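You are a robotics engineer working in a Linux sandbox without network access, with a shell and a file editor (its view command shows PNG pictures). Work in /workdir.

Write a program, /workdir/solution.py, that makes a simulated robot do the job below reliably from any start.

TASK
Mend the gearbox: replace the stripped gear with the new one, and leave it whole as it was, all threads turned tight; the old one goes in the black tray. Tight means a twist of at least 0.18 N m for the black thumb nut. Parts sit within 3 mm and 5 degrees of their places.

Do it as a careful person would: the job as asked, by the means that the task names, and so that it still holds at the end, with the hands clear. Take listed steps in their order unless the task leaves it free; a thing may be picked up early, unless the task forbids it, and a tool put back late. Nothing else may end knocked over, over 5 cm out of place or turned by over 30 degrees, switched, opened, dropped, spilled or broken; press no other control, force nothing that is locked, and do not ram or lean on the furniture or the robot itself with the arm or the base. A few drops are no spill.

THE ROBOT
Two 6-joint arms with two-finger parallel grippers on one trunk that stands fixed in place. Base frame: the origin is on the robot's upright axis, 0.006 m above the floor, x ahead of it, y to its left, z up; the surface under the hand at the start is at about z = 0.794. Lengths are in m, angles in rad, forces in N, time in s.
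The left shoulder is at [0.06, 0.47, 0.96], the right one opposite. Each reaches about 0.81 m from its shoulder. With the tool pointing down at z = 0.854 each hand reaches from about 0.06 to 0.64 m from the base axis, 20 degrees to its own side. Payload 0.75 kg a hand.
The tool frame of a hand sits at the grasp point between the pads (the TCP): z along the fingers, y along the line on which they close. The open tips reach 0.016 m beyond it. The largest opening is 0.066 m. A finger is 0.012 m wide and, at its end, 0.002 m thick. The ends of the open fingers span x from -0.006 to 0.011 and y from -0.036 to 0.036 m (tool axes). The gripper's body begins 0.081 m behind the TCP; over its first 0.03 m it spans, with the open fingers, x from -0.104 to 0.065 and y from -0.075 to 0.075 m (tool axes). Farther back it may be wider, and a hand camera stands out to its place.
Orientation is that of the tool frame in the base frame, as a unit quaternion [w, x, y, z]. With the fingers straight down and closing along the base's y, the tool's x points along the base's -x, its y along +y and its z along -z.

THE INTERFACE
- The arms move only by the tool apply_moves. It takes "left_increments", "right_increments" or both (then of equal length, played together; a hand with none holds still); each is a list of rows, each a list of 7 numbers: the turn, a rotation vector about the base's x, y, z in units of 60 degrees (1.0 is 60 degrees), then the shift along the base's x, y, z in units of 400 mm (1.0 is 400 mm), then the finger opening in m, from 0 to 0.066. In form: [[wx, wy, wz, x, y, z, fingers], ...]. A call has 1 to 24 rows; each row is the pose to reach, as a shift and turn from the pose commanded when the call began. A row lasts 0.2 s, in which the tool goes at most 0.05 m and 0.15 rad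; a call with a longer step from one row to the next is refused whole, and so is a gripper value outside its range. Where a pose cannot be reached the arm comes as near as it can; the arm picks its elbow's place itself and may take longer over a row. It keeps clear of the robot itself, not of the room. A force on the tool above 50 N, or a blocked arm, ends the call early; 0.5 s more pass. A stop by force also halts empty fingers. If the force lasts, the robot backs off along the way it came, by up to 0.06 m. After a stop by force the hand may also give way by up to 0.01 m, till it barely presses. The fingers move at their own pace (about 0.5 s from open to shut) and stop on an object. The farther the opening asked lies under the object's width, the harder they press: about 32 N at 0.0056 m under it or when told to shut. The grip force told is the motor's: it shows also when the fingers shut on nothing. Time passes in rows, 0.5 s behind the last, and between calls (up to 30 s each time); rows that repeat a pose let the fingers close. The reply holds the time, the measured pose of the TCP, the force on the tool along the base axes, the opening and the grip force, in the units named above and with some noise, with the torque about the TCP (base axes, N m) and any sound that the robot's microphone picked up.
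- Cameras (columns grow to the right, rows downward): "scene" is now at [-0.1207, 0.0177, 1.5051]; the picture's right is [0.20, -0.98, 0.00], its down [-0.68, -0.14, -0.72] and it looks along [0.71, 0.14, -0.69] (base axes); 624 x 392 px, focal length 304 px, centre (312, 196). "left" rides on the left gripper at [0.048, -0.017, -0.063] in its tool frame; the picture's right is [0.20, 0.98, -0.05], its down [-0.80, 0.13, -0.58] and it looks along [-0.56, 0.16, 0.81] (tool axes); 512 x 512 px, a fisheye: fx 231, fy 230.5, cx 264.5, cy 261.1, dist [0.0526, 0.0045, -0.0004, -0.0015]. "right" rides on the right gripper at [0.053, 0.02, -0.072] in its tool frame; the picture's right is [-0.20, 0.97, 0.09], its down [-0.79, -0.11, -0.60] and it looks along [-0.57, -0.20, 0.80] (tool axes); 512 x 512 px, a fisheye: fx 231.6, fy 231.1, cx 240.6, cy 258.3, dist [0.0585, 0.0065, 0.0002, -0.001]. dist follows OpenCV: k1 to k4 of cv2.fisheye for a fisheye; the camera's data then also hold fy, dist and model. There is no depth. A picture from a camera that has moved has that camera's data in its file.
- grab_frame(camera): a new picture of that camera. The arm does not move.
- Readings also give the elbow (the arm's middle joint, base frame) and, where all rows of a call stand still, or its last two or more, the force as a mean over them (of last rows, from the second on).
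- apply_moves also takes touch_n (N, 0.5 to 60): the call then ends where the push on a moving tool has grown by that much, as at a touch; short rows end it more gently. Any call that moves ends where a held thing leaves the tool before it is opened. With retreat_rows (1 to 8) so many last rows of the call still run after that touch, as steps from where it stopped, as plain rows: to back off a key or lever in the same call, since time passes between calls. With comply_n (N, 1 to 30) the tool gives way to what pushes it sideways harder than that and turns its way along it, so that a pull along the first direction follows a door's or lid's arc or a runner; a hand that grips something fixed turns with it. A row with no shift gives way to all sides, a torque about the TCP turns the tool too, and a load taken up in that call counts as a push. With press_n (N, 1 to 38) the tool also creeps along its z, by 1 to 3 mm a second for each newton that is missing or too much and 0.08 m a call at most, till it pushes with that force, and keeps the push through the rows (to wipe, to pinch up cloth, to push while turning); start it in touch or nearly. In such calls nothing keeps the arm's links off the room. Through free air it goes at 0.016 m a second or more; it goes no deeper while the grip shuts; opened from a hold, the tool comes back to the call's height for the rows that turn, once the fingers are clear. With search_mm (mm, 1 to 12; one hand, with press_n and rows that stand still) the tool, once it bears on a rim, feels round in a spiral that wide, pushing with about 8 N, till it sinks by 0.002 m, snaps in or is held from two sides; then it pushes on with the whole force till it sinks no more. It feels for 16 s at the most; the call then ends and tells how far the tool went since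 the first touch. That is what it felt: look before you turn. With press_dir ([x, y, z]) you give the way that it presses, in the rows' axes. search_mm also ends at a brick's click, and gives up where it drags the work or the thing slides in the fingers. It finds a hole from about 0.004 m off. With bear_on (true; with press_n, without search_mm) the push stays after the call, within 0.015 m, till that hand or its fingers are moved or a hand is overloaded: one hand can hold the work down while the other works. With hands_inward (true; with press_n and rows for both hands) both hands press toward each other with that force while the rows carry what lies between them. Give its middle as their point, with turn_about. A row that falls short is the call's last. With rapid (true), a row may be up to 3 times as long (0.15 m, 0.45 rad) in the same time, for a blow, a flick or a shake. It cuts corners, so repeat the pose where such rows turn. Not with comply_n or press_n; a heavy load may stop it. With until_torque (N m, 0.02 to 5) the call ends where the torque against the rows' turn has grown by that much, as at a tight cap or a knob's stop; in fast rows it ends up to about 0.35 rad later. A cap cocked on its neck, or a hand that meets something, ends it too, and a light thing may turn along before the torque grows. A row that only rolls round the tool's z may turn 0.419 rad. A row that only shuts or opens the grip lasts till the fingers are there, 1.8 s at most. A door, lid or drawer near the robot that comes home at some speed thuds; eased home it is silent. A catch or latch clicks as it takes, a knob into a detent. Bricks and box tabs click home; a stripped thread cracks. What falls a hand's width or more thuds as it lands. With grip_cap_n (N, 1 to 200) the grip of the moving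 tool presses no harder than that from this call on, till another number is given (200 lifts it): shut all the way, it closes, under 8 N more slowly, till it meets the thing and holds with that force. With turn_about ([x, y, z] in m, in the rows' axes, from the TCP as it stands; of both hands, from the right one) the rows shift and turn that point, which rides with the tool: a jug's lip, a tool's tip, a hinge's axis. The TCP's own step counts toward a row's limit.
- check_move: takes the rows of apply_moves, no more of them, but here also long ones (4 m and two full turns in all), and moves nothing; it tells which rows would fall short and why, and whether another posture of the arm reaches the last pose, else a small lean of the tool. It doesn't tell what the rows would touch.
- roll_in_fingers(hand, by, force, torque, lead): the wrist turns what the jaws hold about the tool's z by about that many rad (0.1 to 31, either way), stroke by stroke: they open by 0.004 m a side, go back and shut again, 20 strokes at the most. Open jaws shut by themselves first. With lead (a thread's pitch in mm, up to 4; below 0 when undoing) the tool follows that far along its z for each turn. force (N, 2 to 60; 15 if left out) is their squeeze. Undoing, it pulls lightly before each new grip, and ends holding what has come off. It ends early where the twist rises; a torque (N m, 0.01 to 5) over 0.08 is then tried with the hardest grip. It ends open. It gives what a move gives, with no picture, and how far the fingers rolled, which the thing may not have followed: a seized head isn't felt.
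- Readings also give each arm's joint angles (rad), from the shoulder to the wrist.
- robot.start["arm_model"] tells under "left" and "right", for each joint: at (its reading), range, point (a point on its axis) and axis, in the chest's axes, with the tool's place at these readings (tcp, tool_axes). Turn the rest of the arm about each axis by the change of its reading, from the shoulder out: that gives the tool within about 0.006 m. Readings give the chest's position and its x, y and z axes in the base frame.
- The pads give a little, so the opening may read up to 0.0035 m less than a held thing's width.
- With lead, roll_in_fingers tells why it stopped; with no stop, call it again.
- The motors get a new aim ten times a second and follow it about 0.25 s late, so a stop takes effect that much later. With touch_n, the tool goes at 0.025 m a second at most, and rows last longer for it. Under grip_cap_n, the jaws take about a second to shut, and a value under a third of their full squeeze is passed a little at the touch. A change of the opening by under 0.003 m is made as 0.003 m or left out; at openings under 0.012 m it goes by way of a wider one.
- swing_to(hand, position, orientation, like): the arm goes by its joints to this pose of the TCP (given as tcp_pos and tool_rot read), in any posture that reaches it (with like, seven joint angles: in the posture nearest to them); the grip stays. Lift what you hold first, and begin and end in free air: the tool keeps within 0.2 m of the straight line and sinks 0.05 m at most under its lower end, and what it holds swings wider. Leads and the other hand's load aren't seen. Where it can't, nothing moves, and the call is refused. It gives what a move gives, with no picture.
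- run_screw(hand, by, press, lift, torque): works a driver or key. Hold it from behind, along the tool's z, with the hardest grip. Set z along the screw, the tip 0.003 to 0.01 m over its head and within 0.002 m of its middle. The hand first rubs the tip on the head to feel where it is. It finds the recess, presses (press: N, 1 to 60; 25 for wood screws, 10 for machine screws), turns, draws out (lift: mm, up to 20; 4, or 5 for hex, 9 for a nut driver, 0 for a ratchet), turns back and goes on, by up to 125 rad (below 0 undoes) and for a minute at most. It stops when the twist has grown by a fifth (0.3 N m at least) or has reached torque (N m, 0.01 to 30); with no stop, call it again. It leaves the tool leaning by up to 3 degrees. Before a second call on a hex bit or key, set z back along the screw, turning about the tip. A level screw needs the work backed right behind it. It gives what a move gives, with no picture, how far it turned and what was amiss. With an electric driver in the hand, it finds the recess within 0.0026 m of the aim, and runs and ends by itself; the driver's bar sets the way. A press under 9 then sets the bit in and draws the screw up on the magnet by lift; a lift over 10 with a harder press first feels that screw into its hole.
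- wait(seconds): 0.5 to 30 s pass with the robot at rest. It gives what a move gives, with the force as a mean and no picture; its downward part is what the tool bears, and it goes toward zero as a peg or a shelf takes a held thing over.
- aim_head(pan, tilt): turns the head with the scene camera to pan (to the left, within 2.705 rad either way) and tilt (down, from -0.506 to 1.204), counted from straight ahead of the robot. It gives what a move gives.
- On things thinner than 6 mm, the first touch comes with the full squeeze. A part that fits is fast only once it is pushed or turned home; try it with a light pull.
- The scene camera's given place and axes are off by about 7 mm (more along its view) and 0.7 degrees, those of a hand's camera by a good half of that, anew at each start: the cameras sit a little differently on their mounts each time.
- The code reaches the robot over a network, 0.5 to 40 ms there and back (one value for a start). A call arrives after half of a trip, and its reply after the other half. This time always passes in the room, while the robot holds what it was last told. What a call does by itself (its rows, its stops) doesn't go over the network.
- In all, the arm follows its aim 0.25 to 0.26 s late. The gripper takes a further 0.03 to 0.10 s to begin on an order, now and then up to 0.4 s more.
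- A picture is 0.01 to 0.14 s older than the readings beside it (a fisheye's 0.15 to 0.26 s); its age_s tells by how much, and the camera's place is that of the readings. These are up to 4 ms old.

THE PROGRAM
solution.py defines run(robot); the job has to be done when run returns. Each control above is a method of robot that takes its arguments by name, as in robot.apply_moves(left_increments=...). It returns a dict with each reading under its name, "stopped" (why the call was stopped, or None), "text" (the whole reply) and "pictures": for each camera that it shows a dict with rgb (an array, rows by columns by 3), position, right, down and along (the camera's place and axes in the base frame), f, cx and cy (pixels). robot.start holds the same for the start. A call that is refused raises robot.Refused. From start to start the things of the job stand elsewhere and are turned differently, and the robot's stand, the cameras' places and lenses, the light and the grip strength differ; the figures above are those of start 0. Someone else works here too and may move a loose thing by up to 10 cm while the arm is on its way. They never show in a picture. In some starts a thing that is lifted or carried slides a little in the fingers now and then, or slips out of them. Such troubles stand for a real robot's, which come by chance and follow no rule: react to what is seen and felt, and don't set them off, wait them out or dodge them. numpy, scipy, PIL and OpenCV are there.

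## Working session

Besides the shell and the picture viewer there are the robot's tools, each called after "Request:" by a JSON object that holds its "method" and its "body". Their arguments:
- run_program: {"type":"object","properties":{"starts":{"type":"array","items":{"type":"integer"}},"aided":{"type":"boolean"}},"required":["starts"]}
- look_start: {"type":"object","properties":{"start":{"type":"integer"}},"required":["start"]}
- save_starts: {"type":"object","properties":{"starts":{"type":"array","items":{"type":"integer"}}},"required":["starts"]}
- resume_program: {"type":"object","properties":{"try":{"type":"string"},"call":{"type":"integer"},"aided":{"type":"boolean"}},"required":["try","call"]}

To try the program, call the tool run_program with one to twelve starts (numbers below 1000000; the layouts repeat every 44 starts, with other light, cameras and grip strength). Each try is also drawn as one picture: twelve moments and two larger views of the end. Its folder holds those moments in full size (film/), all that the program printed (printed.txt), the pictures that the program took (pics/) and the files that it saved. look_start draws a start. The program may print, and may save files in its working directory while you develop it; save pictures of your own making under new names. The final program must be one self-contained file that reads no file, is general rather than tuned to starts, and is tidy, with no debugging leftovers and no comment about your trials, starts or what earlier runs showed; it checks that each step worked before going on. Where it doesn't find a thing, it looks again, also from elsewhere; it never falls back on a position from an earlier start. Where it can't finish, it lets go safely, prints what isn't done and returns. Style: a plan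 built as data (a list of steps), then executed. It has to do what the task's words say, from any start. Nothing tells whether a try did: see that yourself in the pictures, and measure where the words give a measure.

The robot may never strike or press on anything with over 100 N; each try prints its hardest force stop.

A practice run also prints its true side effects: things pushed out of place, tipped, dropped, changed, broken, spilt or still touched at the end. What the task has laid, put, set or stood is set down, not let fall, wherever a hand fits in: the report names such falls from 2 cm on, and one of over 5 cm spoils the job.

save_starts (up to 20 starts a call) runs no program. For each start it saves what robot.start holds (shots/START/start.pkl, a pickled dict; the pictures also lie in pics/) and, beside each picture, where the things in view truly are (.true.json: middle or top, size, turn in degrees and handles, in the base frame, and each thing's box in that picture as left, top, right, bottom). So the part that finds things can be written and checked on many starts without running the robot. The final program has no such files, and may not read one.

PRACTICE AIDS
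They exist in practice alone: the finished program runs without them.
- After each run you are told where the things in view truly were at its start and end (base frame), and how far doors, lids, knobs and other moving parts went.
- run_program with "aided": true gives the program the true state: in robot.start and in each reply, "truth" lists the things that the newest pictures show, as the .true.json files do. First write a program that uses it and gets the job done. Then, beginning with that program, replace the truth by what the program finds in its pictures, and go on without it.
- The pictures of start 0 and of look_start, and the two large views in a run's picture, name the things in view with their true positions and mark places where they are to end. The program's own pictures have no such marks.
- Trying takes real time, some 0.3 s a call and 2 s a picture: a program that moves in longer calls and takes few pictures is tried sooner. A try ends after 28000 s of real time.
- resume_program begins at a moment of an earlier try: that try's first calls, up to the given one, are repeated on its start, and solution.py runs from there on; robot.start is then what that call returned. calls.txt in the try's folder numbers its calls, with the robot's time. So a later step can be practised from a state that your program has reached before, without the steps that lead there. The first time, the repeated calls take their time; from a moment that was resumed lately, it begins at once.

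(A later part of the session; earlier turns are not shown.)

```bash
cd /workdir; wc -l src/*.py dev/*.py; cat build.sh; cat src/a_geom.py src/b_view.py
```

```text
    92 src/a_geom.py
    44 src/b_view.py
   226 src/c_fit.py
    43 src/d_models.py
   253 src/e_arm.py
   184 src/f_world.py
    44 src/g_bench.py
   148 src/h_plan.py
   296 src/i_job.py
    36 dev/dims.py
     9 dev/ed.py
    36 dev/errfit.py
    27 dev/exp1.py
    52 dev/exp2.py
    66 dev/exp3.py
    44 dev/exp4.py
    25 dev/exp5.py
    25 dev/exp6.py
    54 dev/fingerfit.py
    23 dev/inner.py
    19 dev/kin.py
    15 dev/lagchk.py
    40 dev/lib.py
    25 dev/mont.py
    51 dev/note.py
    14 dev/reach.py
    13 dev/show.py
    17 dev/t1.py
    20 dev/t2.py
    23 dev/t3.py
     9 dev/tmp.py
  1973 total
#!/bin/bash
cd /workdir; cat src/[a-y]_*.py "$@" > solution.py; python3 -m py_compile solution.py
from collections import namedtuple

import cv2
import numpy as np
from scipy import ndimage
from scipy.linalg import block_diag
from scipy.spatial import ConvexHull
from scipy.spatial.transform import Rotation

MM = 0.001
UP = np.array([0.0, 0.0, 1.0])
EDGE_NOISE = 0.7  # pixels


class Failure(Exception):
    """A step could not be done."""


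# ---------------------------------------------------------------- geometry

def rot(vector):
    return cv2.Rodrigues(np.asarray(vector, float))[0]


def rotvec(matrix):
    return Rotation.from_matrix(matrix).as_rotvec()


def frame(rotation=None, origin=(0, 0, 0)):
    pose = np.eye(4)
    if rotation is not None:
        pose[:3, :3] = rotation
    pose[:3, 3] = origin
    return pose


def level(origin, yaw=0.0):
    """An upright frame."""
    return frame(rot(UP * yaw), origin)


def inv(pose):
    return frame(pose[:3, :3].T, -pose[:3, :3].T @ pose[:3, 3])


def apply(pose, points):
    return np.asarray(points, float) @ pose[:3, :3].T + pose[:3, 3]


def shifted(pose, shift):
    return frame(pose[:3, :3], pose[:3, 3] + shift)


def nudge(six):
    """The motion given by a shift and a rotation vector."""
    return frame(rot(six[3:6]), six[:3])


def gap(goal, pose):
    """Shift and turn, in outer axes, that take pose to goal."""
    return np.r_[goal[:3, 3] - pose[:3, 3], rotvec(goal[:3, :3] @ pose[:3, :3].T)]


def moved(pose, six):
    return frame(rot(six[3:]) @ pose[:3, :3], pose[:3, 3] + six[:3])


def sized(pose, size):
    """A pose within a model, for that model at the given size."""
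    return frame(pose[:3, :3], pose[:3, 3] * size)


def yaw_of(pose):
    return np.arctan2(pose[1, 0], pose[0, 0])


def tilt_of(pose):
    return np.arccos(np.clip(abs(pose[2, 2]), 0, 1))


def wrap(angle):
    return (angle + np.pi) % (2 * np.pi) - np.pi


def norm(vectors):
    return np.linalg.norm(vectors, axis=-1)


def unit(vectors):
    return vectors / np.maximum(norm(vectors), 1e-12)[..., None]


# ---------------------------------------------------------------- pictures

class View:
    """A picture with its lens model and the camera's pose as the robot reads it."""

    def __init__(self, picture):
        self.rgb = cv2.GaussianBlur(picture["rgb"].astype(np.float32), (0, 0), 0.6)
        axes = np.column_stack([picture["right"], picture["down"], picture["along"]])
        self.pose = frame(Rotation.from_matrix(axes).as_matrix(), picture["position"])
        self.focal = np.array([picture["f"], picture.get("fy", picture["f"])])
        self.centre = np.array([picture["cx"], picture["cy"]]) - 0.5
        self.fisheye = picture.get("model") == "fisheye"
        self.dist = np.r_[np.asarray(picture["dist"])[::-1], 1.0] if self.fisheye else None

    def project(self, points):
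        """Pixels of points given in the camera's axes."""
        if not self.fisheye:
            return points[..., :2] / np.maximum(points[..., 2:], 1e-6) * self.focal + self.centre
        side = np.maximum(np.hypot(points[..., 0], points[..., 1]), 1e-12)
        angle = np.minimum(np.arctan2(side, points[..., 2]), 1.6)
        bent = angle * np.polyval(self.dist, angle ** 2)
        return points[..., :2] * (bent / side)[..., None] * self.focal + self.centre

    def rays(self, pixels):
        """Unit rays, in the camera's axes, through pixels."""
        flat = (np.asarray(pixels, float) - self.centre) / self.focal
        bent = np.maximum(norm(flat), 1e-12)
        angle = np.arctan(bent)
        for _ in range(8 if self.fisheye else 0):
            angle = bent / np.polyval(self.dist, np.minimum(angle, 1.4) ** 2)
        return np.concatenate([flat * (np.sin(angle) / bent)[..., None], np.cos(angle)[..., None]], -1)

    def shows(self, pixels, margin=6):
        size = np.array(self.rgb.shape[1::-1])
        inside = np.all((pixels > margin) & (pixels < size - 1 - margin), -1)
        return inside & (norm(pixels - self.centre) < 245 - margin) if self.fisheye else inside

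    def sample(self, pixels, image=None):
        """Colours at a two-dimensional array of pixels."""
        image = self.rgb if image is None else image
        return cv2.remap(image, pixels.astype(np.float32), None, cv2.INTER_LINEAR,
                         borderMode=cv2.BORDER_REPLICATE)
```

```bash
cd /workdir; cat src/c_fit.py src/d_models.py
```

```text
FAINT = ("dark", "light", "ivory")  # paints whose edges can be told from others only nearby


def strength(paint, rgb):
    """How strongly colours show a paint: above 0 on it, and about 1 less beside it."""
    r, g, b = np.moveaxis(np.log(rgb + 12.0), -1, 0)
    if paint == "red":
        return 1.6 * (r - g) - 0.65
    if paint == "orange":
        return 0.9 * (r - g) + 0.6 * (r - b) - 0.7
    if paint == "green":
        return 2.5 * (g - np.maximum(r, b)) - 0.25
    if paint == "blue":
        return 2.5 * (b - np.maximum(r, g)) - 0.35
    if paint == "grey":
        return 0.75 - 3 * np.hypot(r - g, b - g)
    light = 2 * np.minimum(b, r) - r if paint == "white" else (r + g + b) / 3
    light = light - np.percentile(light, 70)
    return -light if paint in ("dark", "black") else light


class Solid:
    """A convex piece of a model. With a paint its outline is matched; without, it only hides."""

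    def __init__(self, corners, paint=None, hides=True):
        corners = np.asarray(corners, float) * MM
        hull = ConvexHull(corners)
        self.paint, self.hides, self.middle = paint, hides, corners.mean(0)
        self.radius = norm(corners - self.middle).max()
        self.planes = np.unique(hull.equations.round(8) + 0.0, axis=0)
        pairs = [(i, j, np.delete(hull.simplices[i], k))
                 for i, row in enumerate(hull.neighbors) for k, j in enumerate(row)
                 if i < j and hull.equations[i, :3] @ hull.equations[j, :3] < 0.9999]
        self.faces = hull.equations[[(i, j) for i, j, _ in pairs]]
        self.ends = corners[[ends for _, _, ends in pairs]]

    def outline(self, eye):
        """Points and directions along the outline as seen from eye."""
        facing = self.faces @ np.r_[eye, 1.0] > 0
        ends = self.ends[facing[:, 0] != facing[:, 1]]
        spans = ends[:, 1] - ends[:, 0]
        counts = np.maximum(np.round(norm(spans) / (0.017 * norm(eye - self.middle))), 1).astype(int)
        edge = np.repeat(np.arange(len(ends)), counts)
        part = (np.arange(len(edge)) - (np.cumsum(counts) - counts)[edge] + 0.5) / counts[edge]
        return ends[edge, 0] + part[:, None] * spans[edge], unit(spans)[edge]

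    def blocks(self, eye, points, beyond=1.0):
        """Which sight lines from eye to the points, stretched by the factor beyond, meet this solid."""
        rays = points - eye
        near = norm(np.cross(unit(rays), self.middle - eye)) < self.radius
        slope = rays[near] @ self.planes[:, :3].T
        cut = -(self.planes @ np.r_[eye, 1.0]) / np.where(abs(slope) < 1e-12, 1e-12, slope)
        enter = np.where(slope < 0, cut, 0).max(1, initial=0)
        leave = np.where(slope >= 0, cut, beyond).min(1, initial=beyond)
        near[near] = leave - enter > 1e-3
        return near


def box(x0, x1, y0, y1, z0, z1, paint=None):
    return Solid([(x, y, z) for x in (x0, x1) for y in (y0, y1) for z in (z0, z1)], paint)


def disc(x, y, radius, z0, z1, paint=None, hides=True):
    count = int(np.clip(3 * radius, 12, 44))
    radius *= 2 / (1 + np.cos(np.pi / count))
    return Solid([(x + radius * np.cos(a), y + radius * np.sin(a), z)
                  for a in np.arange(count) * 2 * np.pi / count for z in (z0, z1)], paint, hides)


def scaled(pose, size):
    return pose @ np.diag([size, size, size, 1.0])


def hidden(things, points, paint=None):
    """Which points (camera axes) lie behind the things, or with a paint: in line with that paint."""
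    mask = np.zeros(len(points), bool)
    for solids, pose in things:
        back = np.linalg.inv(pose)
        local = apply(back, points)
        for solid in solids:
            if solid.hides and paint in (None, solid.paint):
                mask |= solid.blocks(back[:3, 3], local, 1.0 if paint is None else 3.0)
    return mask


def match_outline(view, things, index, reach):
    """Pairs the visible outline points of one thing with the picture's edges within reach pixels.

    Returns the model points, the edge pixels, the outward normals and the weights (0: no edge).
    """
    solids, pose = things[index]
    eye = np.linalg.inv(pose)[:3, 3]
    found = [(np.zeros((0, 3)), np.zeros((0, 2)), np.zeros((0, 2)), np.zeros(0))]
    for paint, body in sorted({(s.paint, s.hides) for s in solids if s.paint}):
        if paint in FAINT and reach > 8:
            continue
        lines = [(*s.outline(eye), s.middle) for s in solids if (s.paint, s.hides) == (paint, body)]
        points = np.vstack([line[0] for line in lines])
        seen = apply(pose, points)
        along = np.vstack([line[1] for line in lines]) @ pose[:3, :3].T
        outward = np.vstack([line[0] - line[2] for line in lines]) @ pose[:3, :3].T
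        across = unit(np.cross(along, seen))
        across *= (np.sign((across * outward).sum(1)) * norm(seen) / view.focal[0])[:, None]
        keep = view.shows(view.project(seen)) & ~hidden(things, 0.995 * seen + 0.3 * across)
        if body:
            others = things[:index] + things[index + 1:]
            keep &= ~hidden(things, seen + 2.5 * across, paint)
            keep &= ~hidden(others, 0.97 * seen + 2.5 * across) & ~hidden(others, 0.97 * seen - 2.5 * across)
        if not keep.any():
            continue
        points, seen, along, across = points[keep], seen[keep], along[keep], across[keep]
        pixels = view.project(seen)
        tangent = unit(view.project(seen + 1e-4 * along) - pixels)
        normal = tangent[:, ::-1] * [1, -1]
        normal *= np.sign((normal * (view.project(seen + across) - pixels)).sum(1))[:, None]
        offset, weight = find_edges(view, pixels, normal, tangent, paint, reach)
        found.append((points, pixels + offset[:, None] * normal, normal, weight))
    return [np.concatenate(column) for column in zip(*found)]


def find_edges(view, pixels, normal, tangent, paint, reach):
    """Where the paint ends along each normal, in pixels, and how clear that edge is."""
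    steps = np.arange(-reach - 4.0, reach + 4.01, 0.5)
    line = pixels[:, None] + steps[None, :, None] * normal[:, None]
    colours = np.mean([view.sample(line + side * tangent[:, None]) for side in (-1, 0, 1)], 0)
    value = strength(paint, colours)
    drop = np.roll(value, 3, 1) - np.roll(value, -3, 1)
    change = np.roll(colours, 1, 1) - np.roll(colours, -1, 1)
    score = np.minimum(drop, 0.5 + 0.3 * drop) * (1 - 0.5 * (steps / (reach + 0.5)) ** 2)
    best = np.where(abs(steps) <= reach, score, -9).argmax(1)
    rows = np.arange(len(pixels))
    slope = (change * unit(colours[rows, best - 4] - colours[rows, best + 4])[:, None]).sum(2)
    offset = steps[best]
    for _ in range(3):
        mass = np.maximum(slope[:, 1:-1], 0) ** 2 * np.exp(-0.5 * ((steps[1:-1] - offset[:, None]) / 1.2) ** 2)
        offset = (mass @ steps[1:-1] + 1e-9 * offset) / (mass.sum(1) + 1e-9)
    return offset, np.clip((drop[rows, best] - 0.08) / 0.25, 0, 1)


class Fit:
    """Finds the numbers x for which the models of scene(x) lie on the edges in their pictures.

    scene(x) gives (view, things, count) for each picture: things are (solids, pose in the camera's
    axes), and the first count of them are matched. spread is how far x is expected to be from zero.
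    """

    def __init__(self, scene, spread, reaches=(10, 6, 3, 2), start=None):
        spread = np.asarray(spread, float)
        self.scene, self.x = scene, np.zeros(len(spread)) if start is None else np.array(start, float)
        for reach in reaches:
            self.matches = [[match_outline(view, things, i, reach) for i in range(count)]
                            for view, things, count in scene(self.x)]
            weight = np.concatenate([match[3] for row in self.matches for match in row])
            misses = self.misses(self.x)
            slopes = np.column_stack([(self.misses(self.x + 1e-3 * step) - misses) / 1e-3
                                      for step in np.diag(spread)])
            step = np.zeros(len(spread))
            for soft in (reach, 0.5 * reach, 0.3 * reach, 0.25 * reach, 0.25 * reach):
                trust = weight / (1 + ((misses + slopes @ step) / soft) ** 2) / EDGE_NOISE ** 2
                normal = slopes.T @ (slopes * trust[:, None]) + np.eye(len(spread))
                step = -np.linalg.solve(normal, slopes.T @ (trust * misses) + self.x / spread)
            self.x = self.x + step * spread
        self.covariance = np.linalg.inv(normal) * np.outer(spread, spread)
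        good = (abs(self.misses(self.x)) < 1.2) & (weight > 0.2)
        self.count, self.share = len(good), good.sum() / max(len(good), 20)

    def misses(self, x):
        return np.concatenate([((view.project(apply(pose, points)) - edges) * normals).sum(1)
                               for (view, things, _), row in zip(self.scene(x), self.matches)
                               for (_, pose), (points, edges, normals, _) in zip(things, row)])



def top_view(view, camera, centre, half, cell):
    """Points of a level grid round centre, the colours that the picture has there, and which it shows."""
    steps = np.arange(-round(half / cell), round(half / cell) + 1) * cell
    points = centre + np.stack(np.meshgrid(steps, steps, 0.0, indexing="ij"), -1)[:, :, 0]
    pixels = view.project(apply(inv(camera), points))
    return points, view.sample(pixels), view.shows(pixels)


def outside(points, half):
    """How far points lie outside an oblong, or outside a circle if its halves are equal."""
    if half[0] == half[1]:
        return norm(points[..., :2]) - half[0]
    over = abs(points[..., :2]) - half
    return norm(np.maximum(over, 0)) + np.minimum(over.max(-1), 0)


def likely_poses(view, camera, patches, centre, radius, size=1.0, screens=()):
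    """Upright poses round centre, best first, at which a thing's patches of paint stand out.

    A patch is (paint, middle, halves), in mm. The screens are things that block the view.
    """
    span = max(np.hypot(*middle[:2]) + np.hypot(*halves) for _, middle, halves in patches) * size
    cell = np.clip(span / 20, 1, 4)
    steps = np.arange(-round(1.4 * span / cell), round(1.4 * span / cell) + 1) * cell / size
    window = np.stack(np.meshgrid(steps, steps, 0.0, indexing="ij"), -1)[:, :, 0]
    yaws = np.arange(1 if all(halves[0] == halves[1] for *_, halves in patches) else 48) * np.pi / 24
    scores, layers = 0, []
    for paint, middle, halves in patches:
        points, rgb, seen = top_view(view, camera, centre + UP * middle[2] * MM * size, radius + span * MM, cell * MM)
        seen[seen] = ~hidden(screens, apply(inv(camera), points[seen]))
        if not seen.any():
            return []
        value = np.full(seen.shape, np.nan, np.float32)
        value[seen] = np.clip(strength(paint, rgb[seen]), -0.5 if paint in ("white", "ivory") else 0, 1.2)
        distances = [outside(window @ rot(UP * yaw) - middle, halves) for yaw in yaws]
        masks = [(d < 0, (d > 0) & (d < min(12, 1.2 * min(halves)))) for d in distances]
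        contrast = [cv2.filter2D(np.nan_to_num(value), -1, inner / inner.sum() - ring / ring.sum())
                    for inner, ring in masks]
        scores = scores + np.sqrt(np.maximum(contrast, 0)) * (norm((points - centre)[..., :2]) < radius)
        layers.append((np.pad(value, len(steps) // 2, constant_values=np.nan), masks))
    ranked = []
    for _ in range(10):
        turn, row, column = np.unravel_index(scores.argmax(), scores.shape)
        merit = scores.max()
        for value, masks in layers:
            inner, ring = (value[row:row + len(steps), column:column + len(steps)][mask] for mask in masks[turn])
            if min(np.isfinite(inner).mean(), np.isfinite(ring).mean()) > 0.4:
                merit += np.sqrt(max(np.nanpercentile(inner, 30) - np.nanpercentile(ring, 75), 0))
        ranked.append((merit, level((*points[row, column, :2], centre[2]), yaws[turn])))
        scores[:, norm(points - points[row, column]) < 0.7 * span * MM] = 0
    return [pose for merit, pose in sorted(ranked, key=lambda pair: -pair[0]) if merit > 0.3]


# ---------------------------------------------------------------- models (mm)

def finger(side, paint):
    """One finger, in tool axes, with its pad at y = 0."""
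    blade = [(8.7, 0, 16), (-1, 0, 16), (8.7, 2.15, 16), (-1, 2, 16),
             (17.9, 21.6, -29.2), (21, 1.5, -29.2), (-17.2, 4.4, -29.2), (-15, 20, -29.2)]
    knuckle = [(x, y, z) for x, z in ((-17, -29), (20, -29), (34, -37), (40, -50), (30, -66), (-30, -66))
               for y in (4.5, 26)]
    flip = np.array([1, side, 1])
    return [Solid(blade * flip, paint), Solid(knuckle * flip)]


FINGERS = {side: finger(side, "black") for side in (1, -1)}


def fingers(mount, opening):
    """Both fingers as things in the axes of the hand's camera."""
    return [(FINGERS[side], inv(mount) @ frame(None, (0, side * opening / 2, 0))) for side in (1, -1)]


def gear(pinion, paint):
    return [disc(0, 0, 19.9, 0, 6, paint), disc(0, 0, pinion, 6, 18, paint),
            disc(0, 0, pinion, 17.99, 18, "light", False), disc(0, 0, 2.4, 17.99, 18, "black", False)]


def tray(height, paint):
    return [box(-48.5, 48.5, -48.5, 48.5, 0, height, paint)]


STUDS = [(-64, -19), (60, 19)]
SHAFTS = [(-38, 6), (-10, 6), (18, 6)]
BODY = [box(-89, 89, -40.8, 40.8, 0, 10, "grey"), box(-76, 76, -29, 29, 10, 13, "dark"),
        disc(66, -24, 4, 13, 47, "dark"), disc(-68, 23, 4, 13, 47, "dark"),
        box(-73, -55, -5, 17, 13, 45), box(48, 76, -18, -1, 13, 40),
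        disc(-38, 6, 19.9, 14, 20, "blue"), disc(-38, 6, 7.9, 20, 32, "blue"),
        *[disc(x, y, 7, 13, 47, "dark") for x, y in STUDS], *[disc(x, y, 2.6, 47, 59) for x, y in STUDS]]
COVER = [box(-76, -34, -29, 29, 0, 5, "red"), box(14.5, 76, -29, 29, 0, 5, "red"),
         box(-34, 14.5, -29, -16, 0, 5, "red"), box(-34, 14.5, 16, 29, 0, 5, "red")]
NUT = [disc(0, 0, 12.5, 4.7, 14, "black"), disc(0, 0, 7, 0, 4.7), disc(0, 0, 3.1, 13.99, 14, "black", False)]
ROD = [box(-46.3, 40, -5, 5, 0, 10.7, "orange"), box(40, 46.3, -5, 5, 0, 10.7, "black")]
BLACK_TRAY, WHITE_TRAY = tray(24, "black"), tray(10, "white")
```

```bash
cd /workdir; cat src/e_arm.py
```

```text
# ---------------------------------------------------------------- arms

JOINTS = [0, 1, 3, 4, 5, 6]
STIFFNESS = np.array([80.0, 80.0, 80.0, 10.0, 10.0, 10.0])  # N m per rad
JUMP = np.array([2.0, 7.0, 7.0, 7.0, 7.0, 7.0]) * 1e-3  # how far a joint slips once it breaks loose, rad
SAG = np.array([0.0, -18.0, 0.0, 0.0, -16.0, 0.0]) * 1e-3  # lag that bears the arm's weight, rad
ELBOW_LEAST = 0.35
ROLL_MOST = 2.98
LEAN_FIRST = np.array([1, 1, 1, 0.02, 0.02, 0.02])
REST = np.array([0.3, -0.65, 1.75, 0.0, 1.8, 0.0])  # folded up beside the shoulder
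WIDE = 0.066
DOWN = np.diag([-1.0, 1.0, -1.0])


def pointing_down(position, yaw):
    """A tool pose with the fingers down and the camera looking along yaw."""
    return frame(rot(UP * yaw) @ DOWN, position)


Shot = namedtuple("Shot", "view angles opening")


class Arm:
    """One arm: its kinematics, its friction and what is known about its true pose."""

    def __init__(self, robot, side, unknowns):
        self.robot, self.side = robot, side
        self.offset, self.bend, self.play = unknowns.reshape(3, 6)  # kept up to date by World
        model, chest = robot.start["arm_model"][side], np.array(robot.start["chest position"])
        self.axes = unit(np.array(model["axis"])[JOINTS])
        self.pivots = np.array(model["point"])[JOINTS] + chest
        self.zero = np.array(model["at"])[JOINTS]
        self.tool = frame(Rotation.from_matrix(np.array(model["tool_axes"]).T).as_matrix(), model["tcp"] + chest)
        self.shoulder = self.pivots[1]
        self.hand_length = norm(self.tool[:3, 3] - self.pivots[4])
        self.undoing = -np.sign(self.axes[5] @ self.tool[:3, 2])  # the way the last joint undoes a nut
        self.band = np.array([2.5, 20.0, 9.0, 4.0, 4.0, 4.0]) * 1e-3  # lag that friction causes, rad
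        self.jaws, self.resting = WIDE, False
        self.take(robot.start)
        self.sag = SAG
        self.aim = self.solve(pointing_down(self.pose[:3, 3], 0), self.angles) - self.sag
        self.first = Shot(View(robot.start["pictures"][side]), self.angles, self.opening)
        self.bracket = self.told = inv(self.pose) @ self.first.view.pose

    def forward(self, angles):
        """The tool's pose and the Jacobian at these joint angles."""
        pose, axes, pivots = np.eye(4), [], []
        for axis, pivot, angle in zip(self.axes, self.pivots, angles - self.zero):
            axes.append(pose[:3, :3] @ axis)
            pivots.append(apply(pose, pivot))
            turn = rot(axis * angle)
            pose = pose @ frame(turn, pivot - turn @ pivot)
        pose = pose @ self.tool
        return pose, np.hstack([np.cross(axes, pose[:3, 3] - pivots), axes]).T

    def solve(self, goal, angles):
        """Joint angles near the given ones that reach goal, or come near it with the elbow still bent."""
        for _ in range(30):
            pose, jacobian = self.forward(angles + self.offset)
            miss = gap(goal, moved(pose, self.play))
            if norm(miss) < 1e-5:
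                break
            step = np.linalg.solve(jacobian.T @ jacobian + 1e-5 * np.eye(6), jacobian.T @ miss)
            if angles[2] + step[2] < ELBOW_LEAST:
                step[2] = ELBOW_LEAST - angles[2]
                rest = np.arange(6) != 2
                step[rest] = np.linalg.lstsq(jacobian[:, rest] * LEAN_FIRST[:, None],
                                             (miss - jacobian[:, 2] * step[2]) * LEAN_FIRST, rcond=None)[0]
            angles = angles + step * min(1.0, 0.4 / max(abs(step).max(), 1e-9))
            if norm(step) < 1e-5:
                break
        return angles

    def take(self, reply):
        """Takes in the readings of a reply."""
        self.reply = reply
        position = np.array(reply[self.side + "_tcp_pos"])
        angles = np.array(reply[self.side + "_joint angles"])[JOINTS]
        pose, jacobian = self.forward(angles)
        self.angles = angles + np.linalg.pinv(jacobian[:3]) @ (position - pose[:3, 3])
        self.jacobian = jacobian
        self.opening = reply[self.side + "_opening"]

    def pose_at(self, angles):
        """The best knowledge of the tool's true pose at these readings."""
        return moved(self.forward(angles + self.offset)[0], self.play)

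    @property
    def pose(self):
        return self.pose_at(self.angles)

    @property
    def mount(self):
        """The camera's true pose in the tool's axes."""
        return nudge(self.bend) @ self.bracket

    @property
    def lag(self):
        return self.aim - self.angles

    def follow(self, path, **options):
        """Commands a list of joint angles, in as many rows and calls as that takes; False if stopped."""
        origin, rows = self.forward(self.aim + self.sag)[0], []
        for angles in path:
            change = angles - self.aim
            six = self.forward(self.aim + change / 2)[1] @ change
            count = int(max(norm(six[:3]) / 0.044, norm(six[3:]) / (0.135 if change[:5].any() else 0.4))) + 1
            rows += [self.forward(self.aim + self.sag + change * k / count)[0] for k in range(1, count + 1)]
            self.aim = angles
        self.flicked = np.zeros(6, bool)
        for first in range(0, len(rows), 24):
            steps = [gap(row, origin) for row in rows[first:first + 24]]
            steps = [np.r_[step[3:] / np.radians(60), step[:3] / 0.4, self.jaws].tolist() for step in steps]
            self.take(self.robot.apply_moves(**{self.side + "_increments": steps}, **options))
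            if self.reply["stopped"] or "out of reach" in self.reply["text"]:
                self.aim = self.angles - self.sag
                return False
            origin = rows[first + len(steps) - 1]
        return True

    def relax(self, lag=None):
        """In free air, a lag beyond friction, or beyond the given one, counts as sag."""
        excess = self.lag - (np.clip(self.lag, -self.band, self.band) if lag is None else lag)
        self.aim, self.sag = self.aim - excess, self.sag + excess

    def go(self, *goals, pace=0.03):
        """Moves through free air along straight lines, leading each joint by its friction."""
        angles, lag, path = self.angles, self.lag, []
        for goal in goals:
            end = self.solve(goal, angles)
            roll = np.clip(wrap(end[5]), -ROLL_MOST, ROLL_MOST)
            origin = self.pose_at(angles)
            six = gap(self.pose_at(np.r_[end[:5], angles[5]]), origin)
            count = int(max(norm(six[:3]) / pace, norm(six[3:]) / 0.12)) + 1
            straight = angles
            for k, turned in enumerate(np.linspace(angles[5], roll, count + 1)[1:], 1):
                straight = self.solve(moved(origin, six * k / count), straight)
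                ahead = np.r_[straight[:5], turned]
                lag = np.clip(lag + 4 * (ahead - angles) * self.band / JUMP, -self.band, self.band)
                angles = ahead
                path.append(angles + lag)
        self.follow(path)
        note("go", self.lag * 1000, round(self.angles[5], 2))
        self.relax()

    def swing(self, *postures):
        """Moves through free air joint by joint."""
        self.play[:] = 0
        self.follow(postures)
        self.relax()

    def rest(self):
        """Folds the arm and swings it out of the way."""
        if not self.resting:
            self.swing(np.r_[self.angles[0], REST[1:5], self.angles[5]], REST)
            self.resting = True

    def unfold(self, goal):
        """Swings the resting arm towards goal and unfolds it to there."""
        if self.resting:
            way = goal[:3, 3] - self.shoulder
            waist = self.axes[0, 2] * np.arctan2(way[1], way[0])
            end = self.solve(goal, np.array([waist, 0.7, 1.0, 0.0, 1.4, 0.0]))
            end[5] = np.clip(wrap(end[5]), -ROLL_MOST, ROLL_MOST)
            self.swing(np.r_[waist, REST[1:5], end[5]], end)
            self.resting = False

    def roll(self, angle, **options):
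        """Turns the last joint alone to this angle."""
        return self.follow([np.r_[self.aim[:5], angle]], **options)

    def push(self, force):
        """Bears down with about this many newtons beyond friction; below zero it pulls up."""
        aim = self.aim.copy()
        aim[1] = self.angles[1] + np.sign(force) * self.band[1] - force * self.jacobian[2, 1] / STIFFNESS[1]
        self.follow([aim] * 2)

    def land(self, lowest, force=1.5):
        """Sinks till something bears the hand (True) or the tool is down at the height lowest (False)."""
        for _ in range(12):
            height = self.pose[2, 3]
            if height < lowest:
                break
            self.push(force)
            note("land", (self.pose[2, 3] - height) * 1000, self.lag * 1000)
            if height - self.pose[2, 3] < 0.4 * MM:
                return True
        return False

    def wiggle(self, width, twist=0.0):
        """Circles the wrist, wider and then narrower again, so that a held part finds its way."""
        phases = np.arange(1, 24)
        sizes = np.sin(np.pi * phases / 23) ** 0.6
        self.follow([self.aim + size * np.array([0, 0, 0, width * np.cos(1.1 * phase), width * np.sin(1.1 * phase),
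                                                 twist * np.sin(1.9 * phase)]) for phase, size in zip(phases, sizes)])

    def upright(self, position):
        """The pose at position with the fingers straight down and the wrist turned as it is."""
        return pointing_down(position, yaw_of(self.pose) + np.pi)

    def trim(self, goal, tolerance, point=(0, 0, 0), length=0.0, landing=False):
        """Brings a point of the tool over its goal with the wrist alone, which has the least friction.

        The tolerance also holds this length away from the point. With landing, it allows for the arc of land.
        """
        for _ in range(12):
            lever = self.pose[:3, :3] @ point
            slopes = self.jacobian[:3] + np.cross(self.jacobian[3:].T, lever).T
            miss = apply(goal, point) - apply(self.pose, point)
            if landing:
                miss -= slopes[:, 1] * miss[2] / slopes[2, 1]
            miss[2], slopes[2] = length * gap(goal, self.pose)[5], max(length, MM) * self.jacobian[5]
            note("trim", miss * 1000, self.lag * 1000)
            if norm(miss) < tolerance:
                return True
            need = np.r_[0, 0, 0, np.linalg.solve(slopes[:, 3:], miss)]
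            active = abs(need) * norm(slopes.T) > 0.55 * tolerance
            self.relax(np.where(active & self.flicked, 0.3 * need, self.lag))
            end = self.angles + np.where(active, need, self.lag)
            away = end - active * 0.025
            self.follow([away, away, end, end])
            self.flicked = active
        return False

    def reach(self, goal, tolerance=0.6 * MM, height=1.2 * MM, **trim):
        """Moves to goal and corrects what friction leaves."""
        for _ in range(6):
            self.go(goal, pace=0.012)
            miss = gap(goal, self.pose)
            note("reach", miss * 1000, self.lag * 1000)
            if abs(miss[2]) < height and norm(miss[:2]) < 2.5 * MM:
                break
        return self.trim(goal, tolerance, **trim)

    def grip(self, opening, force=200):
        self.jaws = opening
        self.follow([self.aim] * 4, grip_cap_n=force)

    def snap(self):
        """A picture of the hand's camera with the readings that go with it, taken at rest."""
        self.take(self.robot.wait(seconds=0.5))
        return Shot(View(self.robot.grab_frame(camera=self.side)["pictures"][self.side]), self.angles, self.opening)

    def calibrate(self, shots):
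        """Finds where the camera truly sits from the fingers' outlines."""
        fit = Fit(lambda x: [(shot.view, fingers(moved(self.told, x), shot.opening), 2) for shot in shots],
                  [4 * MM] * 3 + [0.002] * 3, (45, 30, 16, 8, 4, 2, 2))
        note("calibrate", self.side, fit.x * 1000, fit.share)
        if fit.share < 0.5:
            raise Failure(f"the {self.side} camera does not show the fingers")
        self.bracket = moved(self.told, fit.x)
```

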